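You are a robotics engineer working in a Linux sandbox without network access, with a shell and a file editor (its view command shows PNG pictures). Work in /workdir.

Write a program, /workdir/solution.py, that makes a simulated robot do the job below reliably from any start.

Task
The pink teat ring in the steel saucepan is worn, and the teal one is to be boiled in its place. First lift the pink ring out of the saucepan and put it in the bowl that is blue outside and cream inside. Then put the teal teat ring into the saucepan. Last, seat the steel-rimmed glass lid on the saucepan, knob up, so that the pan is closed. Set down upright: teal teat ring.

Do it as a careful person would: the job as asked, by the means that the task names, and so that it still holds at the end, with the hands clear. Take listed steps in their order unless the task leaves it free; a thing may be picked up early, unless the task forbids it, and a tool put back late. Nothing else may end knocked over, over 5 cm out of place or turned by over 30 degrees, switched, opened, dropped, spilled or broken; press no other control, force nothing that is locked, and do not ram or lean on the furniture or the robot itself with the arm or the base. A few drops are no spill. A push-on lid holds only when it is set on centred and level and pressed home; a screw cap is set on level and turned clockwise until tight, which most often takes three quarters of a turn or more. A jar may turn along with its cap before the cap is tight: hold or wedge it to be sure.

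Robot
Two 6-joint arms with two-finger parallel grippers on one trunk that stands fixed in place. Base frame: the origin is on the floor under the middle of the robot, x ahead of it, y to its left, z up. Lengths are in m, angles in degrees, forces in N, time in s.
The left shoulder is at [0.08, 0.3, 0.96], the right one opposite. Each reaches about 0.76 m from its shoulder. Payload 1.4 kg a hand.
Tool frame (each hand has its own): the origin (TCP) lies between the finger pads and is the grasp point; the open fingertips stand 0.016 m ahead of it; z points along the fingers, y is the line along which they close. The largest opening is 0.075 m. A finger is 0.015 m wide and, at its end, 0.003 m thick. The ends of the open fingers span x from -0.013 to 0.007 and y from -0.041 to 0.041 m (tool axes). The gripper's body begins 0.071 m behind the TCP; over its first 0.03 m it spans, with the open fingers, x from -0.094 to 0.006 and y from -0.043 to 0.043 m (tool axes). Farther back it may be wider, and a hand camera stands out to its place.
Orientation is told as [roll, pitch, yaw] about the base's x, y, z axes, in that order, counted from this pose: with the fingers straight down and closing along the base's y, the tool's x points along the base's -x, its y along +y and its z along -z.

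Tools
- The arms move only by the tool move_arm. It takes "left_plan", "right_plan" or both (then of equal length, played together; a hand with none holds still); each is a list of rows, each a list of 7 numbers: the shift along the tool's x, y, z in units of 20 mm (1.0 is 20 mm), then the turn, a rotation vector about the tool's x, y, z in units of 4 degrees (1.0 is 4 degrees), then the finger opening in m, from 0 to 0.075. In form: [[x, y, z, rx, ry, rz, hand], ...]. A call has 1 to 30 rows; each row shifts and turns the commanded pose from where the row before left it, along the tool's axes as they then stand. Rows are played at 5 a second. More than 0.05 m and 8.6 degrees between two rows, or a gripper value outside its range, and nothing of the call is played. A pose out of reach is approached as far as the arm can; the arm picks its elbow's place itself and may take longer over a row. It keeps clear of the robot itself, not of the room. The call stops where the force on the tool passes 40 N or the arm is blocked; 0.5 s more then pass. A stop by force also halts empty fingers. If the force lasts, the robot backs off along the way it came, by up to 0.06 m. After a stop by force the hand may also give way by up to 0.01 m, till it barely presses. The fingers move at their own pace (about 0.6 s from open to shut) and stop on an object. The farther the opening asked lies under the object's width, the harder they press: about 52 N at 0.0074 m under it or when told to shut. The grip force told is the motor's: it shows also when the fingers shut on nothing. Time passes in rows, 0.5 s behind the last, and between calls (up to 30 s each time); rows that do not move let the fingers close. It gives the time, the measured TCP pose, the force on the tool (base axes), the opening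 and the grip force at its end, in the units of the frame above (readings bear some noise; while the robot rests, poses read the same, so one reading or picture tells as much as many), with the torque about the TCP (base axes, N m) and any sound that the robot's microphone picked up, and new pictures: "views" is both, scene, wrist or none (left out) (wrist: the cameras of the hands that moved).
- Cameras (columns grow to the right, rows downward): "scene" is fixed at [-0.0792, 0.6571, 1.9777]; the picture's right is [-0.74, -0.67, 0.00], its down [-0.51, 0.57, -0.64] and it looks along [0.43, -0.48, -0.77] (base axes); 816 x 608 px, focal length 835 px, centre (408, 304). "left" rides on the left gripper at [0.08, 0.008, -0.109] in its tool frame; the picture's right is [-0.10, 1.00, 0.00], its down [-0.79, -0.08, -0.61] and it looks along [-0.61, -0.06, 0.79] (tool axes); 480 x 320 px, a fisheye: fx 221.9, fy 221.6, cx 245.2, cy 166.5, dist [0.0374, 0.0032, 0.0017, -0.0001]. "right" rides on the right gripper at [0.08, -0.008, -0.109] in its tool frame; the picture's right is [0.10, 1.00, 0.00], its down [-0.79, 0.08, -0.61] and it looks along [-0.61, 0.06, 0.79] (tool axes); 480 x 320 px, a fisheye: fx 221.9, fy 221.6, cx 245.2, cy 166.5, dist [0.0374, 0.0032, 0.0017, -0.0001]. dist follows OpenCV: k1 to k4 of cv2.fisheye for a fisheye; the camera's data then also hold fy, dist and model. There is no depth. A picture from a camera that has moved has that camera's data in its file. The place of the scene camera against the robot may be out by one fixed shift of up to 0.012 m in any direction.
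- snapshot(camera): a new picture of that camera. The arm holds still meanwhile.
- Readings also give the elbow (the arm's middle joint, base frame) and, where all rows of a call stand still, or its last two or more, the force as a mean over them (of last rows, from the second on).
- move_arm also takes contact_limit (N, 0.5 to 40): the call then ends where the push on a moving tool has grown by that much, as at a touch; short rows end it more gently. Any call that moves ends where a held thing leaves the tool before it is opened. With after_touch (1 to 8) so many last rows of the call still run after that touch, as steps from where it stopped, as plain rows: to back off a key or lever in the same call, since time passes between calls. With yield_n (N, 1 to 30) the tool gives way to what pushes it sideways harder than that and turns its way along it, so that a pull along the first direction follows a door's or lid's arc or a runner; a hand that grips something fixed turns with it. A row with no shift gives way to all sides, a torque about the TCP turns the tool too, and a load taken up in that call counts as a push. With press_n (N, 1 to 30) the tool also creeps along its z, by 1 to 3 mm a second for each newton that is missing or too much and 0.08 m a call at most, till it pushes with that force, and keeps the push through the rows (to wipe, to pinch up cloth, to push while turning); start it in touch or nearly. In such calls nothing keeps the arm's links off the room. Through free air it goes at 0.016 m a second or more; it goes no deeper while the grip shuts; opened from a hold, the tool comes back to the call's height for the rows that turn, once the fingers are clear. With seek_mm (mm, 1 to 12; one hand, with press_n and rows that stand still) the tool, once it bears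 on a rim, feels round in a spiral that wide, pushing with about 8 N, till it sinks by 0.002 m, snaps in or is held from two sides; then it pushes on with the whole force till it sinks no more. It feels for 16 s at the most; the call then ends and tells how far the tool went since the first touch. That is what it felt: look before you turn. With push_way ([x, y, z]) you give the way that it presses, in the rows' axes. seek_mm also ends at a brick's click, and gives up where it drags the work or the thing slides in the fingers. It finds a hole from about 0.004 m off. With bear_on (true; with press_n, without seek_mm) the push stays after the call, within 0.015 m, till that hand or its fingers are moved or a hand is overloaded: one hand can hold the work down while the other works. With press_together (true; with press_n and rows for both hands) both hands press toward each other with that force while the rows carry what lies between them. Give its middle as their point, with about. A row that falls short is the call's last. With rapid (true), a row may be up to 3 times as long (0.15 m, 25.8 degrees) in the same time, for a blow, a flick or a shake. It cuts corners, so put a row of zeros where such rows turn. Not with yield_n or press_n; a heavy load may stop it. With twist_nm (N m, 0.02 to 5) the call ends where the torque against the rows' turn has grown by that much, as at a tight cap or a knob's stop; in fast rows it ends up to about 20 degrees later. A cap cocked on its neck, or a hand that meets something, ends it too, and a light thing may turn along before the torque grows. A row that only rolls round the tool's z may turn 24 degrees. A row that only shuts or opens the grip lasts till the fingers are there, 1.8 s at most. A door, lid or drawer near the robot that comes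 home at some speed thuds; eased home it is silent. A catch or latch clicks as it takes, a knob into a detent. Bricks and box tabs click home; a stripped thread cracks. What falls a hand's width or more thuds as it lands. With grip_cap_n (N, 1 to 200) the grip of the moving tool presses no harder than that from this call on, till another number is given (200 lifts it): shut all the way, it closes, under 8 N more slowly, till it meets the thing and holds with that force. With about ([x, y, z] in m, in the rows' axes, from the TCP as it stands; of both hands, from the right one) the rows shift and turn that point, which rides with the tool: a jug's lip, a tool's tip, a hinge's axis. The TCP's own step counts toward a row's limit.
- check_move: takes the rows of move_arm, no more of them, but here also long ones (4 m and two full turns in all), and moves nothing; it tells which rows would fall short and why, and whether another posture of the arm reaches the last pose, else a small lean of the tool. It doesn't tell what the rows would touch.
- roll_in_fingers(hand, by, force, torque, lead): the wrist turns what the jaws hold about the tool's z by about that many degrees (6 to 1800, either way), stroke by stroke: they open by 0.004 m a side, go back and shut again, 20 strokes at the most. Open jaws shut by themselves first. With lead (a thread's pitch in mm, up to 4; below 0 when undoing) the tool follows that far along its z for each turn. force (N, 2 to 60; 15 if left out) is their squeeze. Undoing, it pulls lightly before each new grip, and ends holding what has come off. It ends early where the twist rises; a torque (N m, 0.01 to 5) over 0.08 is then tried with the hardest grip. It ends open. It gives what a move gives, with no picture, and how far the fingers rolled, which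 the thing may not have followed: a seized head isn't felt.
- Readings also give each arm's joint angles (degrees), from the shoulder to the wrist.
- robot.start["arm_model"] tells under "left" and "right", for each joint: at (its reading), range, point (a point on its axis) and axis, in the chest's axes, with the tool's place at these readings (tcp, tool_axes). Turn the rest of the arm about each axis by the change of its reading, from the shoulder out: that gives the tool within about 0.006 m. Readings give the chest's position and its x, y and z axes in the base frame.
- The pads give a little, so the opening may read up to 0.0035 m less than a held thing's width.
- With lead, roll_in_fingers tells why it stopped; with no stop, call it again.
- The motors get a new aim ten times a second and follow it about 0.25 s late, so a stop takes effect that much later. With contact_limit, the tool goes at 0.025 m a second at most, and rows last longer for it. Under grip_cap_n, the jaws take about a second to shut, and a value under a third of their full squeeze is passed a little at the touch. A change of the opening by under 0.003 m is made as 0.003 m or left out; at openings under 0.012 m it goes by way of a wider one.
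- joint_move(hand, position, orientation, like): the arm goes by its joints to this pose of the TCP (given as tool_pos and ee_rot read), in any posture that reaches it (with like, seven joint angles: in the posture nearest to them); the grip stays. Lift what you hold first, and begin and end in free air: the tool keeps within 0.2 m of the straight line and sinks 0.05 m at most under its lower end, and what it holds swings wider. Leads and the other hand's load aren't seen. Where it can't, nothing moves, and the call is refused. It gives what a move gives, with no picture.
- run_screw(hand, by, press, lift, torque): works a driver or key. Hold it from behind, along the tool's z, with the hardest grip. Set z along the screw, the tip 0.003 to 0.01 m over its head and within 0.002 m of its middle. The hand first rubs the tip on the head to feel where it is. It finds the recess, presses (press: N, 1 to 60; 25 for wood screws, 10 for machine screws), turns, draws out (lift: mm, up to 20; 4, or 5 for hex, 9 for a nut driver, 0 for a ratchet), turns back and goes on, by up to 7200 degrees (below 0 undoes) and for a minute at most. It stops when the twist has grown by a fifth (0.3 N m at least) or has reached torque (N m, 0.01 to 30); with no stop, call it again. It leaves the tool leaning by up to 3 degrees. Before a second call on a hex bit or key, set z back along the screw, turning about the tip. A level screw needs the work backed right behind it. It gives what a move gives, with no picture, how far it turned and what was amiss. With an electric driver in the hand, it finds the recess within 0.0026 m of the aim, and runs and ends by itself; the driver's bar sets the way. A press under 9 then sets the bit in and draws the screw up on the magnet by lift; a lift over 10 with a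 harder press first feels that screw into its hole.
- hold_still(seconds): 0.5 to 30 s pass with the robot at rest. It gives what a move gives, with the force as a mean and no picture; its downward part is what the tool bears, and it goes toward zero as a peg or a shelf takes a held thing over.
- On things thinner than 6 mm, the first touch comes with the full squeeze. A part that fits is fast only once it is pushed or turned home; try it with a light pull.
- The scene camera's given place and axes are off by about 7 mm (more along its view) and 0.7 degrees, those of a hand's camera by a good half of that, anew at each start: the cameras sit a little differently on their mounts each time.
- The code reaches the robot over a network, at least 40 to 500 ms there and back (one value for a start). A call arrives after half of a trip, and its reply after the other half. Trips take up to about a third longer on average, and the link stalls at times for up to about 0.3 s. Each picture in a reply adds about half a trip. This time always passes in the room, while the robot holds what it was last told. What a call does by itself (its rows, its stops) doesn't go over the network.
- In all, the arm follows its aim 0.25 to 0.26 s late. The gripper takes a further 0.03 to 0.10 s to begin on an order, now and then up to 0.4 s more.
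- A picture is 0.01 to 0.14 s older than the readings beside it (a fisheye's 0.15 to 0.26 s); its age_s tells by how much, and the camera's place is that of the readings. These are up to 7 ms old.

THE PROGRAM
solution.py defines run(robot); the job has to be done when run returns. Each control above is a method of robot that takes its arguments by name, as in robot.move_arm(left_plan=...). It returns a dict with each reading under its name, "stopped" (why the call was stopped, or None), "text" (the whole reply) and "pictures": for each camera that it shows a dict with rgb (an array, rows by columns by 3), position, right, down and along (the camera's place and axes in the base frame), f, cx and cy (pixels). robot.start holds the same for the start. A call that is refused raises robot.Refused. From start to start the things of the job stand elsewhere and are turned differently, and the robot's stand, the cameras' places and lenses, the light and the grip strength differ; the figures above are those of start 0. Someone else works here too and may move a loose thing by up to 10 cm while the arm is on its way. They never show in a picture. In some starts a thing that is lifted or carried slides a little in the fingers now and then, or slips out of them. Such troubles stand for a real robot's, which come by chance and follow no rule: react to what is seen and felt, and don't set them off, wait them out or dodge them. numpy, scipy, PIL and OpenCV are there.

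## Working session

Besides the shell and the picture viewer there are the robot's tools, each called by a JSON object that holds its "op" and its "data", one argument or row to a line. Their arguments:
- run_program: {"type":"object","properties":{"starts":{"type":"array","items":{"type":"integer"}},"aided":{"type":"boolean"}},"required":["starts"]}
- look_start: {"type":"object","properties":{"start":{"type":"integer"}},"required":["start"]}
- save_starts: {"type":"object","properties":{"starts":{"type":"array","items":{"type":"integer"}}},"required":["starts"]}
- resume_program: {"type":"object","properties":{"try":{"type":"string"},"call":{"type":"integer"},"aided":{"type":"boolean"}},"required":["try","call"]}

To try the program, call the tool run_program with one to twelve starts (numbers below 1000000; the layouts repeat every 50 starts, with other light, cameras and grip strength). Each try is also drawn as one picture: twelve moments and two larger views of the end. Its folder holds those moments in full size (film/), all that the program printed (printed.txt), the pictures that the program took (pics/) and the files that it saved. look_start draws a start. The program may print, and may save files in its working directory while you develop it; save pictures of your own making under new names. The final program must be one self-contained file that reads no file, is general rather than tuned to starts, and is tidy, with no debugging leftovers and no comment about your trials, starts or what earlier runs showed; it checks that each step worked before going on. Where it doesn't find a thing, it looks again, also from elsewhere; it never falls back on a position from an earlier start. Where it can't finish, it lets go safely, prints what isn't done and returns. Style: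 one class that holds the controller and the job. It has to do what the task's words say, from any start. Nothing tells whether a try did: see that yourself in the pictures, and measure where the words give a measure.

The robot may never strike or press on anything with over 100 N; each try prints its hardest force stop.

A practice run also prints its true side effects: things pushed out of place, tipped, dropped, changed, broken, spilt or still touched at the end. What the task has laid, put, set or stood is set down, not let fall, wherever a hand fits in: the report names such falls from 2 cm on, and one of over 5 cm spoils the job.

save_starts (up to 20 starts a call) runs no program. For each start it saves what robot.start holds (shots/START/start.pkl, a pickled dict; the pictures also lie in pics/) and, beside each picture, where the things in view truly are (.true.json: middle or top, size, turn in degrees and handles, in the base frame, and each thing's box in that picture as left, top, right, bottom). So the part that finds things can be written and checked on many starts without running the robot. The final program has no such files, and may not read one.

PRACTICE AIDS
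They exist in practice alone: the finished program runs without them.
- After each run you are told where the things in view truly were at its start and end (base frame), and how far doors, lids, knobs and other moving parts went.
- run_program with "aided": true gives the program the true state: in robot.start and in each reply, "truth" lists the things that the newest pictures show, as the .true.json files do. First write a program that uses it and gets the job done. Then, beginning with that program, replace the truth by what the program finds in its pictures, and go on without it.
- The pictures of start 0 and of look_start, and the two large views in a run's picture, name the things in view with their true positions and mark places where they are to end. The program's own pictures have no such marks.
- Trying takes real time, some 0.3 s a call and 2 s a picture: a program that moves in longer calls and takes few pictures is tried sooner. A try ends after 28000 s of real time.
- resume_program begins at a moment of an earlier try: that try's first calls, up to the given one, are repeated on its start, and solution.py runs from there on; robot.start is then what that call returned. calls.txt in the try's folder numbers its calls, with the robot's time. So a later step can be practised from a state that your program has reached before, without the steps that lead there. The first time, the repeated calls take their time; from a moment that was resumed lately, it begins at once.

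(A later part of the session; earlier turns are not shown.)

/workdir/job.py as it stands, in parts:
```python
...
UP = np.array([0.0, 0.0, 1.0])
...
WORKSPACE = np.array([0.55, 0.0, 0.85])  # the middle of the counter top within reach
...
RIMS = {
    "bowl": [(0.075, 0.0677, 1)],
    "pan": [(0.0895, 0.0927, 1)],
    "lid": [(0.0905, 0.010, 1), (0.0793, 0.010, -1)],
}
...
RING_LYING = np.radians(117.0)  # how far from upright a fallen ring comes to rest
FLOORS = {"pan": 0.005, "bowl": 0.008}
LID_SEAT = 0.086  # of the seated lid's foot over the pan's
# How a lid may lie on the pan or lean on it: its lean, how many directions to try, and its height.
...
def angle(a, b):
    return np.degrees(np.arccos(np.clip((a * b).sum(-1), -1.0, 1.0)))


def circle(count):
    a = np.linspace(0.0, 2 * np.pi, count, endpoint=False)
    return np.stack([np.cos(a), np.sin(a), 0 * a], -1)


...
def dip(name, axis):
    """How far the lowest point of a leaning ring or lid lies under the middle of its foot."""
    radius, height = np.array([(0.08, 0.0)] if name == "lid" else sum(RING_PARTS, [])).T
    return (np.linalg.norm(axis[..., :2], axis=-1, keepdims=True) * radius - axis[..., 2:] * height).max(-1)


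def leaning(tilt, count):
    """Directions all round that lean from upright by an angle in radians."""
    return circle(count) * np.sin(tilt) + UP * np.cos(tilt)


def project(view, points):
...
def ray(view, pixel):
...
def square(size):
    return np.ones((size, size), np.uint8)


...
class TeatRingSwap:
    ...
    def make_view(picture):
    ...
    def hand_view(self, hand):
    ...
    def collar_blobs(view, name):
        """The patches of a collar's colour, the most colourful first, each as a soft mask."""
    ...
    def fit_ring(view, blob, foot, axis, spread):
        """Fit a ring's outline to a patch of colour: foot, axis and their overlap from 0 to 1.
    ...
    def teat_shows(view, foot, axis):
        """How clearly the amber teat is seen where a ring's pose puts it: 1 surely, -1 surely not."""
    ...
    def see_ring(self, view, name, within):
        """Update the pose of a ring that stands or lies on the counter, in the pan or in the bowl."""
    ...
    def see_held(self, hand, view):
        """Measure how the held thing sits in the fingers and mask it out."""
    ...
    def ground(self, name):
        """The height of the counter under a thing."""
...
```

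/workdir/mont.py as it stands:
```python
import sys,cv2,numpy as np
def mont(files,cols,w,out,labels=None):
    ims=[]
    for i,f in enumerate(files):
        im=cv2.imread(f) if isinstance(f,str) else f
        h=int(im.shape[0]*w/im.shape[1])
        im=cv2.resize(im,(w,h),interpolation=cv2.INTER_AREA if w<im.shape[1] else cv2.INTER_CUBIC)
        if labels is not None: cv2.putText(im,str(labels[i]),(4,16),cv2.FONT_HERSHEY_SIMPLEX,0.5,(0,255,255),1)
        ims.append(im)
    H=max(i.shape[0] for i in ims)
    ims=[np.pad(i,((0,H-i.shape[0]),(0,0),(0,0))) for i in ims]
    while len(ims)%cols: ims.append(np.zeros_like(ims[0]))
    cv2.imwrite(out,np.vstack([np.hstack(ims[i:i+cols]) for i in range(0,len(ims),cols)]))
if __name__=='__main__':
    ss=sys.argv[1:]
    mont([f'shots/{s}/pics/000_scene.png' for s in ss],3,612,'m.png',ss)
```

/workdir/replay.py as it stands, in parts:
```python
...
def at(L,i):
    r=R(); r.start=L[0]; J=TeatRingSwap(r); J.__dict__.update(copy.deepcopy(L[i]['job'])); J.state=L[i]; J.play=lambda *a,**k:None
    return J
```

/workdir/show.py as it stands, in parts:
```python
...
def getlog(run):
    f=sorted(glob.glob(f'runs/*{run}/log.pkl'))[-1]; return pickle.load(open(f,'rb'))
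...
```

```bash
cd /workdir && sed -n 420,760p job.py
```

```text
            by_pan = "pan" in self.place and np.linalg.norm((foot - self.place["pan"])[:2]) < 0.18
            if by_pan and (self.vessel_of(foot) == "pan" or angle(axis, UP) > 12):
                return 0.01 < height < LID_SEAT + 0.035 and angle(axis, UP) < 65
            return abs(height) < 0.035 and angle(axis, UP) < 20
        if abs(height) > 0.035 or angle(axis, UP) > 12 or self.vessel_of(foot) not in (None, name):
            return False
        if name == "pan" or name in self.place:
            return True
        radius, height, _ = RIMS[name][0]
        inside, outside = (np.median(sample(view["grey"], project(view, foot + UP * height + circle(40) * radius * r)))
                           for r in (0.8, 1.2))
        wall = [foot + circle(60) * radius * r + UP * height * z for r, z in ((1.0, 0.95), (0.95, 0.7), (0.85, 0.45))]
        red, green, blue = np.moveaxis(view["colour"], -1, 0)
        blueness = sample((blue - np.maximum(red, green)) / (view["grey"] + 15), project(view, np.array(wall)))
        return inside > 1.3 * outside and (blueness > 0.2).mean() > 0.04

    @staticmethod
    def collar_blobs(view, name):
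        """The patches of a collar's colour, the most colourful first, each as a soft mask."""
        rgb = view["colour"]
        hue = cv2.cvtColor(rgb / 255, cv2.COLOR_RGB2HSV)[..., 0]
        chroma = rgb @ np.float32(COLOURS[name][1])
        purity = chroma / (view["grey"] + 15) * (np.abs((hue - COLOURS[name][0] + 180) % 360 - 180) < 22)
        core = (purity > 0.15) & (purity > 0.5 * cv2.dilate(purity, square(21)))
        core = cv2.morphologyEx(core.astype(np.uint8), cv2.MORPH_OPEN, square(3))
        count, labels = cv2.connectedComponents(cv2.dilate(core, square(3)))
        soft = np.clip(1.2 * chroma / np.maximum(cv2.dilate(chroma, square(5)), 6) - 0.15, 0, 1)
        soft = np.maximum(soft, cv2.erode(core, square(5)))
        weight = np.bincount(labels.ravel(), (core * purity ** 3 * view["clear"]).ravel(), count)
        return [soft * (labels == i) for i in np.argsort(-weight)[:5] if weight[i] > 0.15]

    @staticmethod
    def fit_ring(view, blob, foot, axis, spread):
        """Fit a ring's outline to a patch of colour: foot, axis and their overlap from 0 to 1.

        spread is how far the guess may be out: in x, y and z, in its lean and square to that.
        """
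        rows, columns = np.nonzero(blob)
        stride = 1 + len(rows) // 2000
        rows, columns = np.mgrid[max(rows.min() - 8, 0):min(rows.max() + 9, blob.shape[0]):stride,
                                 max(columns.min() - 8, 0):min(columns.max() + 9, blob.shape[1]):stride]
        keep = view["clear"][rows, columns] > 0.5
        rows, columns = rows[keep], columns[keep]
        ways = circle(32)[:, :2].T
        extents, seen = np.c_[columns, rows] @ ways, blob[rows, columns]
        parts = [np.concatenate([circle(24) * r + UP * (z - 0.01) for r, z in part]) for part in [*RING_PARTS, RING_HOLLOW]]
        frame = Rotation.from_euler("ZY", [np.arctan2(axis[1], axis[0]), np.radians(angle(axis, UP))]).as_matrix()
        middle, spread = foot + 0.01 * axis, np.array(spread)

        def drawn(x, softness):
            axes = frame @ turn([x[4], x[3], 0.0])
            cover = []
            for part in parts:
                hull = (project(view, middle + x[:3] + part @ axes.T) @ ways).max(0)
                cover.append(0.5 - 0.5 * np.tanh((extents - hull).max(1) / softness))
            flange, collar, dome, tip, hollow = cover
            facing = (view["origin"] - middle) @ axes[:, 2] / 0.02
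            solid = np.maximum(flange, collar) * (1 - np.clip(facing, 0, 1) * np.maximum(dome, tip))
            return solid + (seen - solid) * hollow * np.clip(-facing, 0, 1)

        x = np.zeros(5)
        for softness in (3.0, 1.3):
            x = least_squares(lambda x: np.r_[drawn(x, softness) - seen, 0.7 * x / spread], x,
                              x_scale=[0.002, 0.002, 0.002, 0.1, 0.1], max_nfev=15, ftol=1e-3).x
        cover = drawn(x, 1.3)
        axis = frame @ turn([x[4], x[3], 0.0]) @ UP
        overlap = np.minimum(cover, seen).sum() / max(np.maximum(cover, seen).sum(), 1.0)
        return middle + x[:3] - 0.01 * axis, axis, overlap

    @staticmethod
    def teat_shows(view, foot, axis):
        """How clearly the amber teat is seen where a ring's pose puts it: 1 surely, -1 surely not."""
        red, green, blue = np.moveaxis(view["colour"], -1, 0)
        amber = (np.minimum(red, green) - blue) / (view["grey"] + 15)
        teat = project(view, foot + np.linspace(0.025, 0.047, 6)[:, None] * axis)
        around = project(view, foot + 0.02 * axis + circle(24) @ view["axes"].T * 0.045)
        shown = sample(view["clear"], teat, cv2.BORDER_CONSTANT) > 0.5
        if (view["origin"] - foot) @ axis < 0.02:
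            collar = np.r_[circle(16) * 0.023, circle(16) * 0.021 + UP * 0.02] @ swing(UP, axis).T
            hull = cv2.convexHull(project(view, foot + collar).astype(np.float32))
            shown &= [cv2.pointPolygonTest(hull, tuple(pixel), False) < 0 for pixel in teat]
        marks = np.clip((sample(amber, teat) - np.median(sample(amber, around))) / 0.05 - 1, -1, 1)
        return (marks * shown).sum() / max(shown.sum(), 3)

    # ------------------------------------------------------------------ finding things

    def see_rim(self, view, name, within, any_lean=False):
        """Update the place of the pan, the bowl or the lid from a picture."""
        near, fits = self.place.get(name, WORKSPACE), []
        self.dbg = 0
        if view["origin"][2] < near[2] + RIMS[name][0][1] + 0.02:
            return False
        if name in self.place:
            foot, axis, score = self.fit_rim(view, name, near, self.axis[name])
            if angle(axis, self.axis[name]) < 8 and np.linalg.norm(foot - near) < 0.015:
                fits.append((foot, axis, score + 0.1 * (np.linalg.norm(foot - near) < 0.006)))
        if not fits or fits[0][2] < (0.65 if name == "lid" else 0.85):
            fits += self.find_rim(view, name, near, within, self.axis[name] if name in self.place else UP)
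        if any_lean:
            for tilt, count, height in LID_LEANS:
                for axis in leaning(np.radians(tilt), count):
                    fits += self.find_rim(view, name, self.place["pan"] + UP * height, 0.17, axis)
        fits = [fit for fit in fits if fit[2] > 0.49 and self.could_be(view, name, *fit[:2])]
        if fits:
            self.place[name], self.axis[name], self.dbg = max(fits, key=lambda fit: fit[2])
            if name == "pan":
                self.see_handle(view)
        return bool(fits)

    def see_handle(self, view):
        """Add up where round the pan a bright bar shows."""
        ways = circle(len(self.handle))[:, None]
        middle = self.place["pan"] + ways * PAN_HANDLE[:, :1] + UP * PAN_HANDLE[:, 1:]
        left, on, right = (project(view, middle + side * np.cross(UP, ways)) for side in (-0.02, 0.0, 0.02))
        contrast = sample(view["tone"], on) - np.maximum(sample(view["tone"], left), sample(view["tone"], right))
        self.handle += (np.clip(contrast, 0, 1) * sample(view["clear"], on, cv2.BORDER_CONSTANT)).mean(1) ** 2

    def level(self, hand, view, name):
        """Take the hand's error of orientation from the rim of a thing that stands level."""
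        position, axes = self.pose(hand)
        fix = swing(self.axis[name], UP)
        self.lean[hand] = self.read_axes(hand).T @ fix @ axes
        view["origin"], view["axes"] = position + fix @ (view["origin"] - position), fix @ view["axes"]
        self.place[name], self.axis[name] = position + fix @ (self.place[name] - position), UP

    def vessel_of(self, point):
        for name in FLOORS:
            if name in self.place and np.linalg.norm((point - self.place[name])[:2]) < RIMS[name][0][0]:
                return name
        return None

    def see_ring(self, view, name, within):
        """Update the pose of a ring that stands or lies on the counter, in the pan or in the bowl."""
        near = self.place[name] + 0.01 * self.axis[name] if name in self.place else WORKSPACE + 0.01 * UP
        counter = self.ground(name) if name in self.place else self.place.get("pan", WORKSPACE)[2]
        for blob in self.collar_blobs(view, name):
            moments = cv2.moments(blob)
            pixel = np.array([moments["m10"], moments["m01"]]) / moments["m00"]
            floor, doubt, clear = counter, 0.02, view["clear"]
            for vessel in FLOORS.keys() & self.place.keys():
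                radius, height, _ = RIMS[vessel][0]
                mouth = project(view, self.place[vessel] + circle(60) * (radius - 0.002) + UP * height)
                if cv2.pointPolygonTest(mouth.astype(np.float32), tuple(pixel), False) > 0:
                    floor, doubt = self.place[vessel][2] + FLOORS[vessel], 0.0002
                    clear = clear * cv2.fillPoly(np.zeros_like(clear), [mouth.round().astype(np.int32)], 1)
            sight, fits = ray(view, pixel), []
            for axis in [UP, *leaning(RING_LYING, 8)]:
                rest = floor + dip(name, axis)
                middle = view["origin"] + sight * (sight @ (near - view["origin"]))
                if clear is not view["clear"] or np.linalg.norm(middle - near) > 0.02:
                    drop = rest + 0.011 * axis[2] - view["origin"][2]
                    middle = view["origin"] + sight * drop / min(sight[2], -0.05)
                if np.linalg.norm(middle - near) > within + 0.02:
                    break
                spread = [0.05, 0.05, doubt, 0.002, 0.002 if axis is UP else 0.4]
                foot, found, overlap = self.fit_ring(dict(view, clear=clear), blob, middle - 0.011 * axis, axis, spread)
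                shows = self.teat_shows(dict(view, clear=clear), foot, found)
                self.trace.append((round(angle(found, UP)), round(np.degrees(np.arctan2(found[1], found[0]))), round(overlap, 2), round(shows, 2), round((foot[2] - rest) * 1000)))
                if overlap > 0.68 and abs(foot[2] - rest) < 0.04:
                    fits.append((overlap + 0.12 * shows + 0.04 * (axis is UP), foot, UP if axis is UP else found))
                    if axis is UP and overlap > 0.8 and shows > 0.6:
                        break
            if fits:
                self.dbg, self.place[name], self.axis[name] = max(fits, key=lambda fit: fit[0])
                return True
        return False

    def see_held(self, hand, view):
        """Measure how the held thing sits in the fingers and mask it out."""
        name, foot, axis = self.held
        position, axes = self.pose(hand)
        foot, axis = position + axes @ foot, axes @ axis
        if name in RIMS:
            fits = [self.fit_rim(view, name, foot, axis, (first, 8, 4, 2)) for first in (8, 20)]
        else:
            spread = [0.01, 0.01, 0.01, 0.3, 0.3]
            fits = [self.fit_ring(view, blob, foot, axis, spread) for blob in self.collar_blobs(view, name)]
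        fits = [fit for fit in fits if fit[2] > (0.3 if name in RIMS else 0.5)]
        if fits:
            foot, axis, score = max(fits, key=lambda fit: fit[2])
            self.held = name, axes.T @ (foot - position), axes.T @ axis
            print("  held", np.round((foot + axis * GRIPS[self.part][0] - position) @ axes * 1000, 1), np.round(axis @ axes * 57, 1), "s%.2f" % score, self.state[hand + "_finger_gap"])
        else:
            print("  held not seen")
        frame = swing(UP, axis)
        if name in RIMS:
            band = [project(view, foot + (circle(60) * r + UP * 0.01) @ frame.T) for r in (0.093, 0.076)]
            cv2.fillPoly(view["clear"], [edge.astype(np.int32) for edge in band], 0)
        else:
            body = np.r_[circle(16) * 0.025, circle(16) * 0.022 + UP * 0.02, [UP * 0.055]] @ frame.T
            cv2.fillConvexPoly(view["clear"], cv2.convexHull(project(view, foot + body).astype(np.int32)), 0)

    def see(self, hand, name, within=0.15):
        """Look for a thing with a hand's camera from where the hand is."""
        view = self.look(hand)
        if self.held:
            self.see_held(hand, view)
        rim = name if name in RIMS else self.vessel_of(self.place[name])
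        if rim:
            before = self.place[rim]
            if self.see_rim(view, rim, within):
                if rim != "lid" or self.lid_lies_flat():
                    self.level(hand, view, rim)
                if rim == name:
                    return True
                self.place[name] = self.place[name] + self.place[rim] - before
        return name in COLOURS and self.see_ring(view, name, within)

    def lid_lies_flat(self):
        return self.place["lid"][2] < WORKSPACE[2] + 0.035 and angle(self.axis["lid"], UP) < 7

    def survey(self):
        """Find everything in the fixed camera's picture."""
        view = self.overview()
        for name in RIMS:
            self.see_rim(view, name, 0.55)
        for name in COLOURS:
            self.see_ring(view, name, 0.55)

    def go_and_face(self, hand, point, ground, roll=0.0):
        """Move so that the hand's camera has a point in the clear part of its picture.

        A rolled hand looks more steeply into a vessel. A hand that holds something keeps its tilt.
        """
        choices = orientation(self.heading(hand, point), np.arange(24.0, 70.0, 2.0), roll)
        for axes in [self.carriage] if self.held else choices:
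            camera = axes @ self.mount[hand][0]
            sight = axes @ [-0.34, -0.6 * axes[2, 1], 1.0]
            sight[2] = min(sight[2], -0.4)
            position = point - camera + sight * (ground + TRAVEL_HEIGHT + camera[2] - point[2]) / sight[2]
            if self.spare_reach(hand, position, axes) > 0.012:
                break
        if np.linalg.norm(position - self.pose(hand)[0]) > 0.03 or np.abs(axes - self.pose(hand)[1]).max() > 0.2:
            self.travel(hand, position, axes)

    def confirm(self, hand, name):
        """Look at a thing where it was last seen, from several sides if need be, until two looks agree."""
        rolls = [0.0, 75.0 * SIDE[hand], -75.0 * SIDE[hand]]
        for _ in range(8):
            before, axis = self.place[name], self.axis[name]
            rim = name if name in RIMS else self.vessel_of(before)
            point = self.place[rim] + UP * RIMS[rim][0][1] if rim else before + axis * 0.03
            self.go_and_face(hand, point, self.ground(name), rolls[0])
            seen = self.see(hand, name)
            print("locate", name, rolls[0], seen, "s%.2f" % self.dbg, np.round((self.place[name] - before) * 1000, 1), np.round(self.axis[name], 2))
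            if seen and np.linalg.norm(self.place[name] - before) < 0.003 and angle(self.axis[name], axis) < 8:
                return True
            rolls = rolls if seen else rolls[1:]
            if not rolls:
                break
        return False

    def spot(self, view, name):
        """Search a whole picture for a thing."""
        self.place.pop(name, None)
        if name in COLOURS:
            return self.see_ring(view, name, 0.55)
        by_pan = name == "lid" and "pan" in self.place
        return self.see_rim(view, name, 0.55) or by_pan and self.see_rim(view, name, 0.55, any_lean=True)

    def locate(self, hand, name):
        """Find a thing: where it was, in the fixed camera's picture, in the vessels, or on the counter."""
        if name in self.place and self.confirm(hand, name):
            return
        if not self.held:
            self.rest(hand)
        if self.spot(self.overview(), name) and self.confirm(hand, name):
            return
        for vessel in FLOORS if name in COLOURS else ():
            if vessel in self.place and self.place[vessel][1] * SIDE[hand] > -0.15:
                self.place[name], self.axis[name] = self.place[vessel] + UP * FLOORS[vessel], UP
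                if self.confirm(hand, name):
                    return
        for x, y, roll in SEARCH:
            self.go_and_face(hand, np.array([x, y * SIDE[hand], WORKSPACE[2]]), WORKSPACE[2], roll * SIDE[hand])
            if self.spot(self.look(hand), name) and self.confirm(hand, name):
                return
        raise Unfinished(f"the {name} was not found")

    # ------------------------------------------------------------------ choosing a pose

    def distance(self, points, ground, skip):
        """How far points are from the things on the counter."""
        height = points[..., 2] - ground
        distance = np.full(height.shape, 1.0)
        for name in self.place.keys() - {skip}:
            offset = points[..., :2] - self.place[name][:2]
            radius = np.linalg.norm(offset, axis=-1)
            for inner, outer, top in HOOPS[name]:
                across = np.maximum(radius - outer, inner - radius if inner else -1.0)
                over = height - top
                outside = np.hypot(np.maximum(across, 0), np.maximum(over, 0))
                distance = np.minimum(distance, outside + np.minimum(np.maximum(across, over), 0))
            if name == "pan":
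                way = circle(len(self.handle))[self.handle.argmax(), :2]
                along = np.clip(offset @ way, *PAN_HANDLE[[0, -1], 0])[..., None]
                aside = np.linalg.norm(offset - along * way, axis=-1)
                distance = np.minimum(distance, np.hypot(aside, height - PAN_HANDLE[:, 1].mean()) - 0.014)
        return distance

    def clearance(self, hand, positions, axes, opening, ground, skip):
        """The least room between the hand and what is around it along each path."""
        fingers = FINGER_BALLS + [0.0, opening / 2, 0.0, 0.0, 0.0]
        balls = np.r_[fingers, fingers * [1, -1, 1, 1, 1], HAND_BALLS * [1, SIDE[hand], 1, 1, 1]]
        points = positions[:, :, None] + (balls[:, :3] @ axes.transpose(0, 2, 1))[:, None]
        distance = np.minimum(self.distance(points, ground, skip), points[..., 2] - ground)
        return ((distance - balls[:, 3]) * balls[:, 4]).min((1, 2))

    @staticmethod
    def above(position, axes, height, sweep=True):
        """The point at a height on the way down to a pose."""
        forward = axes[..., 2] * LEVEL
        forward = forward / np.maximum(np.linalg.norm(forward, axis=-1, keepdims=True), 0.45)
        return position + UP * height - sweep * forward * np.interp(height, *DESCENT)

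    def gate(self, position, axes, ground, sweep=True):
        return self.above(position, axes, max(ground + TRAVEL_HEIGHT - position[2], 0.0), sweep)

    def hardship(self, hand, name, part, positions, axes, ground, sweep=True):
        """A cost for coming down to each pose with or for a thing: it grows as reach or room runs out."""
        rise = np.maximum(ground + TRAVEL_HEIGHT - positions[:, None, 2:], 0.0)
        path = self.above(positions[:, None], axes[:, None], rise * np.array([[0.0, 0.12, 0.3, 0.52, 1.0]]).T, sweep)
        reach = self.spare_reach(hand, path, axes[:, None]).min(1)
        room, able = np.zeros(len(reach)), reach > 0.001
        room[able] = self.clearance(hand, path[able], axes[able], GRIPS[part][1], ground, name)
        cost = (np.maximum(0.016 - reach, 0) / 0.0025) ** 2 + (np.maximum(0.018 - room, 0) / 0.002) ** 2
        self.dbg = reach, room
        return np.where(room > 0.001, cost, np.inf)

    def grip_point(self, name, part):
        return self.place[name] + self.axis[name] * GRIPS[part][0]

    def plan_grasp(self, hand, name, vessel):
        """How to take a standing thing so that it can also be set down in or on a vessel: cost, part, axes."""
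        part = "knob" if name == "lid" else "teat"
        veer, tilt, roll = np.mgrid[-20:21:10, 10:81:2, -45:46:5].reshape(3, -1).astype(float)
        cost = tilt / 10 + np.abs(veer) / 8 + (roll / 8) ** 2
        goal = self.place[vessel] + UP * (self.rest_height(name, vessel) + GRIPS[part][0])
        axes = orientation(self.heading(hand, goal) + veer, tilt, roll)
        later = self.hardship(hand, name, part, goal - axes @ BITE, axes, self.ground(vessel), name != "lid")
        cost += np.minimum(later, 60.0 if name == "lid" else 6.0)
```

```bash
cd /workdir && sed -n 760,1200p job.py; cat solution.py dev.py t_c.py replay.py show.py pics.py summ.py
```

```text
        cost += np.minimum(later, 60.0 if name == "lid" else 6.0)
        axes = swing(UP, self.axis[name]) @ orientation(self.heading(hand, self.place[name]) + veer, tilt, roll)
        cost += self.hardship(hand, name, part, self.grip_point(name, part) - axes @ BITE, axes, self.ground(name))
        best = cost.argmin()
        print(name, "plan", veer[best], tilt[best], roll[best], "cost %.1f reach %.4f room %.4f" % (cost[best], self.dbg[0][best], self.dbg[1][best]))
        return cost[best], part, axes[best]

    def plan_rescue(self, hand, name, part):
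        """How to take a lying ring so that the hand can turn it as near upright as may be: cost, part, axes."""
        axis = self.axis[name]
        twist, spread, side = np.mgrid[-30:31:6, 60:171:4, -1:2:2].reshape(3, -1, 1).astype(float)
        across = Rotation.from_rotvec(axis * np.radians(twist)).apply(unit(np.cross(UP, axis)))
        back = np.cos(np.radians(spread)) * axis + np.sin(np.radians(spread)) * np.cross(axis, across)
        axes = np.stack([np.cross(back, side * across), side * across, -back], -1)
        cost = self.hardship(hand, name, part, self.grip_point(name, part) - axes @ BITE, axes, self.ground(name))
        # Near the counter the hand can lean farther onto its camera's side than onto the other.
        left_over = np.maximum(spread[:, 0] - np.where(axis @ axes[..., 0].T < 0, 52.0, 43.0), 0.0)
        if name == "teal":
            cost += np.where(left_over < SELF_RIGHTING, (left_over / 10) ** 2, 40.0)
        cost += (twist[:, 0] / 10) ** 2 + angle(back, UP) / 15 + 12.0 * (part == "dome")
        best = cost.argmin()
        print(name, "rescue plan", part, twist[best], spread[best], "left", left_over[best], "cost %.1f reach %.4f room %.4f" % (cost[best], self.dbg[0][best], self.dbg[1][best]))
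        return cost[best], part, axes[best]

    def end_pose(self, seat, axes):
        """Where the hand is when the thing in it touches down on a point."""
        name, foot, axis = self.held
        axis = axes @ axis
        return seat + UP * dip(name, axis)[..., None] - axes @ foot - 0.012 * axis * LEVEL

    def plan_release(self, hand, vessel):
        """The tool axes that stand the held thing as upright in or on a vessel as reach and room allow."""
        name, _, axis = self.held
        veer, tilt, roll = np.mgrid[-20:21:10, 10:81:2, -70:71:5].reshape(3, -1).astype(float)
        axes = orientation(self.heading(hand, self.place[vessel]) + veer, tilt, roll)
        positions = self.end_pose(self.place[vessel] + UP * self.rest_height(name, vessel), axes)
        cost = self.hardship(hand, name, self.part, positions, axes, self.ground(vessel), name != "lid")
        off = angle(axes @ axis, UP)
        cost += (off / 2) ** 2 if name == "lid" else (np.minimum(off, 55) / 8) ** 2
        cost += np.abs(veer) / 8 + np.abs(roll) / 50
        i = cost.argmin(); print(name, "release", veer[i], tilt[i], roll[i], "cost %.1f reach %.4f room %.4f" % (cost[i], self.dbg[0][i], self.dbg[1][i]), "off %.1f" % off[i])
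        return axes[cost.argmin()]

    def plan_standing(self, hand):
        """A free point of the counter and the tool axes for standing the held ring up there.

        A ring that this grip cannot right is laid so that the next grip can.
        """
        name, _, axis = self.held
        ground, was = self.ground(name), self.place[name]
        steps = np.mgrid[-2:8, -2:8, 0:1].reshape(3, -1).T * [0.03, 0.03 * SIDE[hand], 0.0]
        spots = self.place["pan"] + [0.0, 0.1 * SIDE[hand], 0.0] + steps
        spots = np.r_[spots, was + np.mgrid[-1:2, -1:2, 0:1].reshape(3, -1).T * 0.03] * LEVEL + UP * ground
        free = self.distance(spots + UP * 0.005, ground, name)
        axes = orientation(self.heading(hand, spots)[:, None], np.array([24.0, 36.0, 48.0]))
        next_grasp = [self.hardship(hand, name, "teat", spots + UP * 0.05, axes[:, i], ground) for i in range(3)]
        worth = np.minimum(np.min(next_grasp, 0), 30.0) + (np.maximum(0.07 - free, 0) / 0.012) ** 2
        worth += np.linalg.norm(spots - was, axis=1) / 0.08
        spots, worth = spots[free > 0.03], worth[free > 0.03]
        heading, tilt = np.mgrid[0:360:15, -50:63:4].reshape(2, -1).astype(float)
        index, turned = np.mgrid[:len(spots), :len(tilt)].reshape(2, -1)
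        spots, axes = spots[index], orientation(heading, tilt)[turned]
        off = angle(axes @ axis, UP)
        outward = (spots - self.shoulder(hand)) * LEVEL
        awkward = 40 * np.maximum((axes @ axis * unit(outward)).sum(1) + 0.2, 0) + (np.maximum(off - 120, 0) / 5) ** 2
        awkward += (np.maximum(np.linalg.norm(outward, axis=1) - 0.42, 0) / 0.03) ** 2
        cost = worth[index] + np.where(off < SELF_RIGHTING + 5, (off / 8) ** 2, 70 + awkward)
        cost += self.hardship(hand, name, self.part, self.end_pose(spots, axes), axes, ground)
        i = cost.argmin(); print(name, "standing plan", np.round(spots[i], 3), heading[turned[i]], tilt[turned[i]], "cost %.1f reach %.4f room %.4f" % (cost[i], self.dbg[0][i], self.dbg[1][i]), "off %.1f" % off[i])
        return spots[cost.argmin()], axes[cost.argmin()]

    def ground(self, name):
        """The height of the counter under a thing."""
        if name in FLOORS:
            return self.place[name][2]
        vessel = self.vessel_of(self.place[name])
        if vessel or (name == "lid" and not self.lid_lies_flat()):
            return self.place.get(vessel or "pan", WORKSPACE)[2]
        return self.place[name][2] - dip(name, self.axis[name])

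    @staticmethod
    def rest_height(name, vessel):
        return LID_SEAT if name == "lid" else FLOORS[vessel]

    # ------------------------------------------------------------------ the steps

    def rest(self, hand):
        self.travel(hand, np.array([0.26, 0.33 * SIDE[hand], 1.05]), orientation(8 * SIDE[hand], 25.0))

    def prepare(self):
        """Raise the hands, find the things and calibrate the hand cameras."""
        for hand in SIDE:
            self.move(hand, self.pose(hand)[0] + UP * 0.15, orientation(0.0, 24.0))
            self.rest(hand)
        self.survey()
        for hand in SIDE:
            for tilt in (58.0, 70.0, 80.0):
                self.move(hand, np.array([0.40, 0.25 * SIDE[hand], 1.15]), orientation(-8 * SIDE[hand], tilt))
                if self.fit_mount(hand):
                    break
            self.rest(hand)

    def approach(self, hand, name, axes):
        """Bring the open fingers round a thing, looking on the way; False if that went amiss."""
        sightings, axis = 0, self.axis[name]
        for height in (0.07, 0.042, 0.018):
            before = self.place[name]
            target = self.above(self.grip_point(name, self.part) - axes @ BITE, axes, height)
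            if not self.move(hand, target, axes if height > 0.05 else None, pace=0.015):
                return False
            # So near the counter, a ring runs together with its reflection.
            seen = (height > 0.03 or self.part in ("teat", "knob")) and self.see(hand, name)
            sightings += seen
            position, axes = self.pose(hand)
            print(name, height, seen, "s%.2f" % (self.dbg if seen else 0), np.round((self.place[name] - before) * 1000, 1), np.round(self.axis[name], 2), "err", np.round((position - target) * 1000, 1))
            if np.linalg.norm(self.place[name] - before) > 0.02 or angle(self.axis[name], axis) > 20:
                return False
            if not (seen or self.vessel_of(before) or height > 0.05 or sightings > 1):
                return False
        for _ in range(2):
            if not self.move(hand, self.grip_point(name, self.part) - axes @ BITE, pace=0.015):
                return False
            position, axes = self.pose(hand)
            error = axes.T @ (self.grip_point(name, self.part) - position) - BITE
            print("NOTE", name, "final", np.round(error * 1000, 1))
            if (np.abs(error - [-0.002, 0.0, -0.003]) < [0.007, 0.005, 0.008]).all():
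                return True
        return False

    def lift(self, hand, ground):
        self.move(hand, self.gate(*self.pose(hand), ground), pace=0.015)

    def let_go(self, hand, ground):
        self.held = None
        self.set_grip(hand, GRIPS[self.part][1])
        self.lift(hand, ground)

    def pick(self, hand, name, vessel):
        """Take a thing and lift it; False if it is not in hand afterwards."""
        if angle(self.axis[name], UP) < 70:
            plans = [self.plan_grasp(hand, name, vessel)]
        else:
            plans = [self.plan_rescue(hand, name, part) for part in ("collar", "dome")]
        cost, self.part, axes = min(plans, key=lambda plan: plan[0])
        if np.isinf(cost):
            raise Unfinished(f"the {name} lies where the hand cannot take it")
        ground = self.ground(name)
        self.grip[hand] = GRIPS[self.part][1]
        if not self.travel(hand, self.gate(self.grip_point(name, self.part) - axes @ BITE, axes, ground), axes):
            return False
        if self.approach(hand, name, axes):
            self.set_grip(hand, 0.0, grip_cap_n=40 if name == "lid" else 15)
            position, axes = self.taken = self.pose(hand)
            if self.state[hand + "_finger_gap"] > 0.003:
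                self.held = name, axes.T @ (self.place[name] - position), axes.T @ self.axis[name]
            else:
                self.set_grip(hand, GRIPS[self.part][1])
        self.lift(hand, ground)
        view = self.held and self.look(hand)
        if self.held:
            self.see_held(hand, view)
        return self.held is not None

    def touch_down(self, hand, seat, heights, sweep=True):
        """Lower the held thing through these heights and on until it rests on a point."""
        for height in (*heights, -0.003, -0.003):
            axes = self.pose(hand)[1]
            end = self.end_pose(seat, axes)
            target = self.above(end, axes, height, sweep)
            if not self.move(hand, target, pace=0.01) or not self.held:
                return False
            print("down", height, "err", np.round((self.pose(hand)[0] - target) * 1000, 1))
            if height < 0 and self.pose(hand)[0][2] < end[2] + 0.001:
                break
        return True

    def lower(self, hand, vessel):
        """Carry the held thing down until it rests in or on a vessel; False if that went amiss."""
        name = self.held[0]
        axes = self.plan_release(hand, vessel)
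        sightings = 0
        for height in (0.05, 0.05, 0.05) if name == "lid" else (0.13, 0.07, 0.042):
            if angle(axes @ self.held[2], UP) < 6:
                axes = swing(axes @ self.held[2], UP) @ axes
            before = self.place[vessel]
            target = self.above(self.end_pose(before + UP * self.rest_height(name, vessel), axes), axes, height, name != "lid")
            if name == "lid" and sightings:
                target[2] = max(target[2], self.pose(hand)[0][2])
            if not self.move(hand, target, axes, pace=0.02) or not self.held:
                return False
            seen = self.see(hand, vessel)
            sightings += seen
            shift = np.linalg.norm(self.place[vessel] - before)
            print("put", height, seen, "s%.2f" % (self.dbg if seen else 0), np.round((self.place[vessel] - before) * 1000, 1), "err", np.round((self.pose(hand)[0] - target) * 1000, 1))
            if not self.held or shift > 0.015:
                return False
            if name == "lid" and seen and shift < 0.005:
                break
        seat = self.place[vessel] + UP * self.rest_height(name, vessel)
        return sightings > 0 and self.touch_down(hand, seat, (0.028, 0.012) if name == "lid" else (0.018,), name != "lid")

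    def put_back(self, hand):
        """Set the held thing down where it was taken from."""
        ground = self.ground(self.held[0])
        position, axes = self.taken
        self.travel(hand, self.gate(position, axes, ground), axes)
        for height in (0.07, 0.03, 0.01, 0.0):
            self.move(hand, self.above(position, axes, height), pace=0.015)
        self.let_go(hand, ground)

    def stand_up(self, hand):
        """Set a ring that was taken lying down on the counter, to be taken again."""
        name = self.held[0]
        spot, axes = self.plan_standing(hand)
        there = self.travel(hand, self.gate(self.end_pose(spot, axes), axes, spot[2]), axes)
        if there and self.held and self.touch_down(hand, spot, (0.07, 0.04, 0.018)):
            self.place[name], self.axis[name] = spot, UP
            self.let_go(hand, spot[2])
            return
        self.lift(hand, spot[2])
        if self.held:
            self.put_back(hand)

    def put(self, hand, vessel):
        """Set the held thing down in or on a vessel; False if it went anywhere else."""
        name = self.held[0]
        for _ in range(4):
            self.carriage = self.plan_release(hand, vessel)
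            if name == "teal" and angle(self.carriage @ self.held[2], UP) > SELF_RIGHTING + 5:
                self.stand_up(hand)
                return False
            self.locate(hand, vessel)
            if self.held and self.lower(hand, vessel):
                self.let_go(hand, self.ground(vessel))
                self.place[name], self.axis[name] = self.place[vessel] + UP * self.rest_height(name, vessel), UP
                return True
            self.lift(hand, self.ground(vessel))
            if not self.held:
                return False
        self.put_back(hand)
        return False

    def is_placed(self, name, vessel):
        offset = self.place[name] - self.place[vessel] - UP * self.rest_height(name, vessel)
        print("check", name, np.round(offset * 1000, 1), "%.1f" % angle(self.axis[name], UP))
        if name == "lid":
            return np.linalg.norm(offset) < 0.01 and angle(self.axis[name], UP) < 3
        return self.vessel_of(self.place[name]) == vessel and (name == "pink" or angle(self.axis[name], UP) < 20)

    def transfer(self, hand, name, vessel):
        """Take a thing to its place until it has been set down there and is seen to be there."""
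        set_down = False
        for attempts_left in range(8, -1, -1):
            self.set_grip(hand, GRIPS["knob" if name == "lid" else "teat"][1])
            self.locate(hand, name)
            if self.is_placed(name, vessel) and (set_down or attempts_left < 5):
                return
            set_down = attempts_left and self.pick(hand, name, vessel) and self.put(hand, vessel)
        raise Unfinished(f"the {name} could not be set down in its place")

    def run(self):
        self.prepare()
        self.locate("right", "bowl")
        self.locate("right", "pan")
        self.transfer("right", "pink", "bowl")
        self.rest("right")
        self.locate("left", "pan")
        self.locate("left", "lid")
        self.transfer("left", "teal", "pan")
        self.transfer("left", "lid", "pan")
        self.rest("left")
import sys; sys.path.insert(0,'/workdir')
import importlib,job,dev; importlib.reload(job); importlib.reload(dev)
from job import *
import contextlib,traceback
def run(robot):
    r=dev.Spy(robot); J=r.job=TeatRingSwap(r)
    with open('out.txt','w') as f, contextlib.redirect_stdout(f):
        try: J.run()
        except Exception: print(traceback.format_exc())
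        finally: r.save()
import pickle,sys,traceback,numpy as np
class Spy:
    """wraps the robot and logs every call"""
    def __init__(s,robot): s.r=robot; s.start=robot.start; s.Refused=robot.Refused; s.log=[dict(robot.start,call='start')]; s.job=None
    def __getattr__(s,n):
        f=getattr(s.r,n)
        def g(**k):
            r=f(**k); j=s.job
            fr=[x.name for x in traceback.extract_stack() if x.filename.endswith('job.py')]
            e=dict(r,call=n,args=k,stack=fr)
            if j is not None: e['job']=pickle.loads(pickle.dumps({a:b for a,b in j.__dict__.items() if a not in('robot','state','dbg')}))
            s.log.append(e)
            if r.get('stopped'): print('STOPPED',len(s.log)-1,r['stopped'])
            return r
        return g
    def save(s): pickle.dump(s.log,open('log.pkl','wb'))
from replay import *
import time
L=getlog('016_start209')
for i in (77,79,81,83):
    J=at(L,i if i!=83 else 82); J.handle=np.zeros(72); J.place.pop('teal',None); J.trace=[]
    v=J.hand_view('left') if i!=83 else J.make_view(L[i]['pictures']['scene'])
    t=time.time(); r=J.see_ring(v,'teal',.55); print(i,r,round(time.time()-t,1),J.trace)
    if r: print('   ',np.round(J.place['teal']+.026*J.axis['teal'],3),np.round(J.axis['teal'],2)); K=J
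for part in('collar','dome'): c,p,a=K.plan_rescue('left','teal',part); print(np.round(a,2))
import pickle,copy,numpy as np
from job import *
from show import getlog
class R: pass
def at(L,i):
    r=R(); r.start=L[0]; J=TeatRingSwap(r); J.__dict__.update(copy.deepcopy(L[i]['job'])); J.state=L[i]; J.play=lambda *a,**k:None
    return J
import sys,pickle,glob,numpy as np,cv2
from mont import mont
def getlog(run):
    f=sorted(glob.glob(f'runs/*{run}/log.pkl'))[-1]; return pickle.load(open(f,'rb'))
if __name__=='__main__':
    L=getlog(sys.argv[1]); a=int(sys.argv[2]); b=int(sys.argv[3]); w=int(sys.argv[4]) if len(sys.argv)>4 else 400
    ims=[];lab=[]
    for i,e in enumerate(L):
        if a<=i<=b:
            for c,p in (e.get('pictures') or {}).items():
                if c=='scene': continue
                ims.append((((p['rgb'][:250,:,::-1]/255.)**.75)*255).astype(np.uint8).copy()); lab.append(f"{i} {c[0]} "+'>'.join(e.get('stack',[])[-5:-2]))
    mont(ims,4 if w<=400 else 3,w,'m1.png',lab)
import sys
from show import *
def grab(run,cond,n,skip=0):
    L=getlog(run); out=[]
    for i,e in enumerate(L):
        for c,p in (e.get('pictures') or {}).items():
            if c!='scene' and i>0 and cond(e,c): out.append(((((p['rgb'][:250,:,::-1]/255.)**.75)*255).astype(np.uint8).copy(),f'{run} {i}'))
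    return out[skip:skip+n]
def out(items,cols=4,w=480): mont([a for a,b in items],cols,w,'m1.png',[b for a,b in items])
import glob,sys,os,re,pickle,numpy as np
n=sys.argv[1] if len(sys.argv)>1 and sys.argv[1]!='-' else sorted(os.listdir('runs'))[-1][:3]
pat=sys.argv[2] if len(sys.argv)>2 else r' plan |check (pink|teal|lid) \[ *-?\d+\.\d* +-?\d+\.\d* |STOP|Error|Refused|not seen|locate \w+ \S+ False|(pink|teal|lid) 0.0 \w+ s\S+ \[.*\] err|NOTE'
for d in sorted(glob.glob(f'runs/{n}_*'),key=lambda x:int(x.split('start')[1])):
    t=open(d+'/out.txt').read().split('\n'); print('==',d[5:])
    k=0
    for l in t:
        if re.search(pat,l) and not re.search(r'check .*\d{3}\.',l):
            k+=1
            if k<40: print('  ',l[:150])
```

```bash
cd /workdir && cat > t_c.py <<'EOF'
from replay import *
from mont import mont
import time
L=getlog('016_start209')
ims=[];lab=[]
for i in (77,79,81,83):
    J=at(L,i if i!=83 else 82); J.handle=np.zeros(72); J.place.pop('teal',None); J.trace=[]
    v=J.hand_view('left') if i!=83 else J.make_view(L[i]['pictures']['scene'])
    bl=J.collar_blobs(v,'teal')
    m=cv2.moments(bl[0]); cx,cy=int(m['m10']/m['m00']),int(m['m01']/m['m00'])
    h=45 if i!=83 else 30
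    rgb=L[i]['pictures']['left' if i!=83 else 'scene']['rgb']
    def crop(a): 
        a=cv2.copyMakeBorder(a,h,h,h,h,cv2.BORDER_CONSTANT); return cv2.resize(a[cy:cy+2*h,cx:cx+2*h],(360,360),interpolation=cv2.INTER_NEAREST)
    ims.append(crop((((rgb[...,::-1]/255.)**.75)*255).astype(np.uint8))); lab.append(str(i))
    ims.append(crop(cv2.cvtColor((bl[0]*255).astype(np.uint8),cv2.COLOR_GRAY2BGR))); lab.append('blob')
    t=time.time(); r=J.see_ring(v,'teal',.55); print(i,r,round(time.time()-t,1),J.trace)
mont(ims,4,360,'m1.png',lab)
EOF
python t_c.py
```

```text
77 False 1.1 [(0, -77, np.float64(0.61), np.float64(-0.94), -64), (114, -31, np.float64(0.76), np.float32(0.0), -100), (112, 8, np.float64(0.73), np.float32(-0.67), -102), (114, 120, np.float64(0.72), np.float64(1.0), -72), (117, 123, np.float64(0.73), np.float64(1.0), -70), (108, 129, np.float64(0.7), np.float64(1.0), -79), (109, -89, np.float64(0.74), np.float32(-0.33), -101), (115, -65, np.float64(0.75), np.float32(0.0), -103), (116, -31, np.float64(0.75), np.float32(0.0), -97)]
79 False 2.4 [(0, -10, np.float64(0.44), np.float64(-0.96), 40), (107, -55, np.float64(0.44), np.float32(-0.31), 10), (108, 95, np.float64(0.45), np.float64(1.0), 10), (116, 103, np.float64(0.47), np.float64(1.0), 15), (116, 117, np.float64(0.44), np.float64(-0.85), 31), (116, -160, np.float64(0.47), np.float64(-1.0), 40), (116, -123, np.float64(0.48), np.float32(0.0), 21), (117, -94, np.float64(0.49), np.float32(0.0), 25), (110, -88, np.float64(0.48), np.float32(0.0), 26)]
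81 True 0.8 [(0, -46, np.float64(0.65), np.float64(-0.73), -21), (107, -54, np.float64(0.83), np.float32(0.0), -32), (106, 101, np.float64(0.89), np.float64(1.0), -17), (116, 110, np.float64(0.92), np.float64(1.0), -18), (115, 110, np.float64(0.92), np.float64(1.0), -19), (115, -158, np.float64(0.69), np.float32(0.0), -41), (113, -101, np.float64(0.84), np.float32(0.0), -28), (117, -100, np.float64(0.83), np.float32(0.0), -27), (116, -62, np.float64(0.83), np.float32(0.0), -26)]
83 False 1.1 [(0, -35, np.float64(0.52), np.float64(-0.31), 17), (106, -56, np.float64(0.54), np.float32(-0.67), -10), (107, 99, np.float64(0.6), np.float64(1.0), 19), (116, 107, np.float64(0.62), np.float64(1.0), 56), (117, 133, np.float64(0.49), np.float64(-0.56), 0), (117, 172, np.float64(0.52), np.float64(0.33), 3), (116, -121, np.float64(0.54), np.float32(0.0), 7), (115, -112, np.float64(0.54), np.float32(0.0), 2), (116, -59, np.float64(0.53), np.float32(0.0), -17)]
```

View /workdir/m1.png

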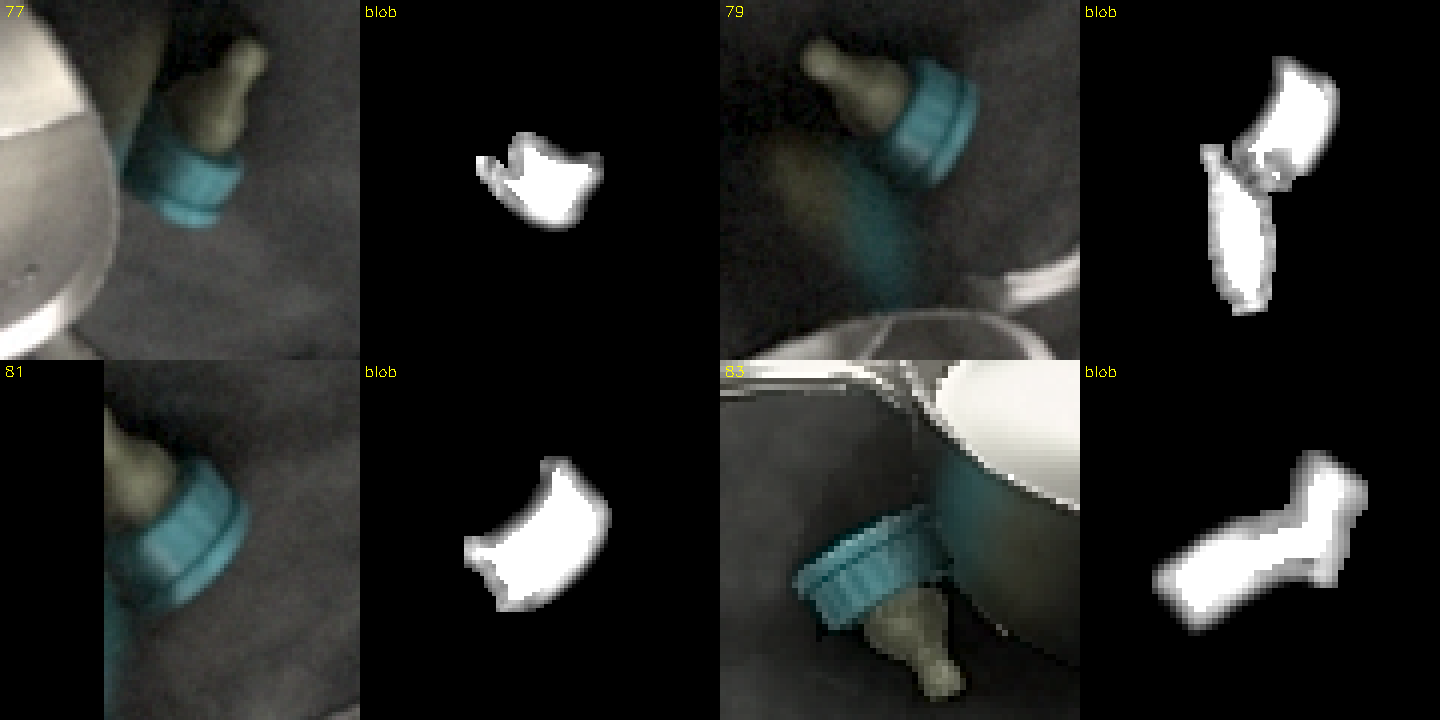

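```bash
cd /workdir && python - <<'EOF'
s=open('job.py').read()
a=s.index("    def see_ring(self"); b=s.index("    def see_held(self")
new='''    def regions(self, view):
        """Which pixels show the inside of each vessel, and which the counter (under None)."""
        regions = {None: view["clear"].copy()}
        for vessel in FLOORS.keys() & self.place.keys():
            radius, height, _ = RIMS[vessel][0]
            mouth, rim, foot = (project(view, self.place[vessel] + circle(60) * r + UP * z).round().astype(np.int32)
                                for r, z in ((radius - 0.002, height), (radius, height), (FEET[vessel], 0.0)))
            regions[vessel] = view["clear"] * cv2.fillPoly(np.zeros_like(view["clear"]), [mouth], 1)
            for wall in np.stack([rim, np.roll(rim, 1, 0), np.roll(foot, 1, 0), foot], 1):
                cv2.fillConvexPoly(regions[None], wall, 0)
            cv2.fillPoly(regions[None], [rim], 0)
        return regions

    def see_ring(self, view, name, within):
        """Update the pose of a ring that stands or lies on the counter, in the pan or in the bowl."""
        near = self.place[name] + 0.01 * self.axis[name] if name in self.place else WORKSPACE + 0.01 * UP
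        counter = self.ground(name) if name in self.place else self.place.get("pan", WORKSPACE)[2]
        regions = self.regions(view)
        for blob in self.collar_blobs(dict(view, clear=sum(regions.values())), name):
            vessel = max(regions, key=lambda key: (blob * regions[key]).sum())
            part = dict(view, clear=regions[vessel])
            floor = self.place[vessel][2] + FLOORS[vessel] if vessel else counter
            moments = cv2.moments(blob * part["clear"])
            sight, fits = ray(view, np.array([moments["m10"], moments["m01"]]) / moments["m00"]), []
            for axis in [UP, *leaning(RING_LYING, 8)]:
                rest = floor + dip(name, axis)
                distance = sight @ (near - view["origin"])
                if vessel or np.linalg.norm(view["origin"] + sight * distance - near) > 0.02:
                    distance = (rest + 0.011 * axis[2] - view["origin"][2]) / min(sight[2], -0.05)
                middle = view["origin"] + sight * distance
                if np.linalg.norm(middle - near) > within + 0.02:
                    break
                # Only from near does the ring's size tell its height better than the floor under it does.
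                doubt = 0.0002 if vessel else np.clip(0.02 * (0.2 / distance) ** 5, 0.0002, 0.02)
                spread = [0.05, 0.05, doubt, 0.002, 0.002 if axis is UP else 0.4]
                foot, found, overlap = self.fit_ring(part, blob, middle - 0.011 * axis, axis, spread)
                shows = self.teat_shows(part, foot, found)
                self.trace.append((round(angle(found, UP)), round(np.degrees(np.arctan2(found[1], found[0]))), round(float(overlap), 2), round(float(shows), 2), round((foot[2] - rest) * 1000), round(float(distance), 2)))
                if overlap + 0.1 * max(shows, 0) > 0.68 and abs(foot[2] - rest) < 0.04:
                    fits.append((overlap + 0.12 * shows + 0.04 * (axis is UP), foot, UP if axis is UP else found))
                    if axis is UP and overlap > 0.8 and shows > 0.6:
                        break
            if fits:
                self.dbg, self.place[name], self.axis[name] = max(fits, key=lambda fit: fit[0])
                return True
        return False

'''
s=s[:a]+new+s[b:]
s=s.replace('''FLOORS = {"pan": 0.005, "bowl": 0.008}
''','''FLOORS = {"pan": 0.005, "bowl": 0.008}  # the height of each vessel's floor
FEET = {"pan": 0.084, "bowl": 0.05}  # and the radius of its foot
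''')
s=s.replace('''        core = (purity > 0.15) & (purity > 0.5 * cv2.dilate(purity, square(21)))
''','''        purity *= cv2.dilate(view["clear"], square(3))
        core = (purity > 0.15) & (purity > 0.5 * cv2.dilate(purity, square(21)))
''')
open('job.py','w').write(s)
EOF
sed -i 's/bl=J.collar_blobs(v,.teal.)/bl=J.collar_blobs(dict(v,clear=sum(J.regions(v).values())),"teal")/' t_c.py
sed -i 's/    t=time.time(); r=J.see_ring.*/&\n    if r: print("   ",np.round(J.place["teal"]+.026*J.axis["teal"],3),np.round(J.axis["teal"],2))/' t_c.py
python t_c.py
```

```text
77 True 0.8 [(0, -28, 0.7, -1.0, -1, 0.32), (114, -29, 0.73, 0.0, -5, 0.3), (115, 67, 0.57, -0.96, -14, 0.3), (115, 112, 0.75, 1.0, -5, 0.3), (116, 115, 0.76, 1.0, -6, 0.3), (103, 117, 0.72, 1.0, -8, 0.3), (117, -144, 0.58, 0.0, -1, 0.3), (116, -75, 0.72, 0.0, -1, 0.3), (110, -89, 0.77, 0.0, -1, 0.3)]
    [0.606 0.127 0.853] [-0.38  0.82 -0.43]
79 True 0.7 [(0, -30, 0.6, -0.67, -1, 0.35), (100, -69, 0.75, 0.0, -4, 0.33), (109, 93, 0.84, 0.61, -3, 0.33), (116, 103, 0.85, 1.0, -2, 0.33), (113, 102, 0.84, 1.0, -3, 0.33), (116, 159, 0.69, -0.33, -4, 0.33), (112, -97, 0.66, 0.0, -2, 0.33), (114, -120, 0.77, 0.0, -1, 0.33), (114, -72, 0.76, 0.0, -1, 0.33)]
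    [0.594 0.125 0.856] [-0.19  0.87 -0.45]
81 True 0.9 [(0, -34, 0.64, -0.49, -2, 0.32), (103, -62, 0.81, 0.0, -8, 0.3), (107, 98, 0.87, 1.0, -7, 0.3), (116, 105, 0.89, 0.67, -5, 0.3), (114, 105, 0.89, 0.67, -6, 0.3), (116, 166, 0.7, -0.67, -6, 0.3), (115, -111, 0.75, 0.0, -6, 0.3), (114, -119, 0.81, 0.0, -5, 0.3), (116, -65, 0.81, 0.0, -6, 0.3)]
    [0.596 0.124 0.856] [-0.13  0.95 -0.29]
83 True 0.5 [(0, -34, 0.55, -0.18, 0, 1.05), (117, -4, 0.55, -0.91, 0, 1.04), (106, 101, 0.76, 1.0, -2, 1.04), (116, 109, 0.83, 1.0, 0, 1.04), (117, 134, 0.73, 0.6, 0, 1.04), (112, 144, 0.64, 0.18, -1, 1.04), (116, -117, 0.66, 0.0, 0, 1.04), (114, -118, 0.66, 0.0, 0, 1.04), (113, -77, 0.67, 0.0, -1, 1.04)]
    [0.597 0.127 0.858] [-0.3   0.85 -0.43]
```

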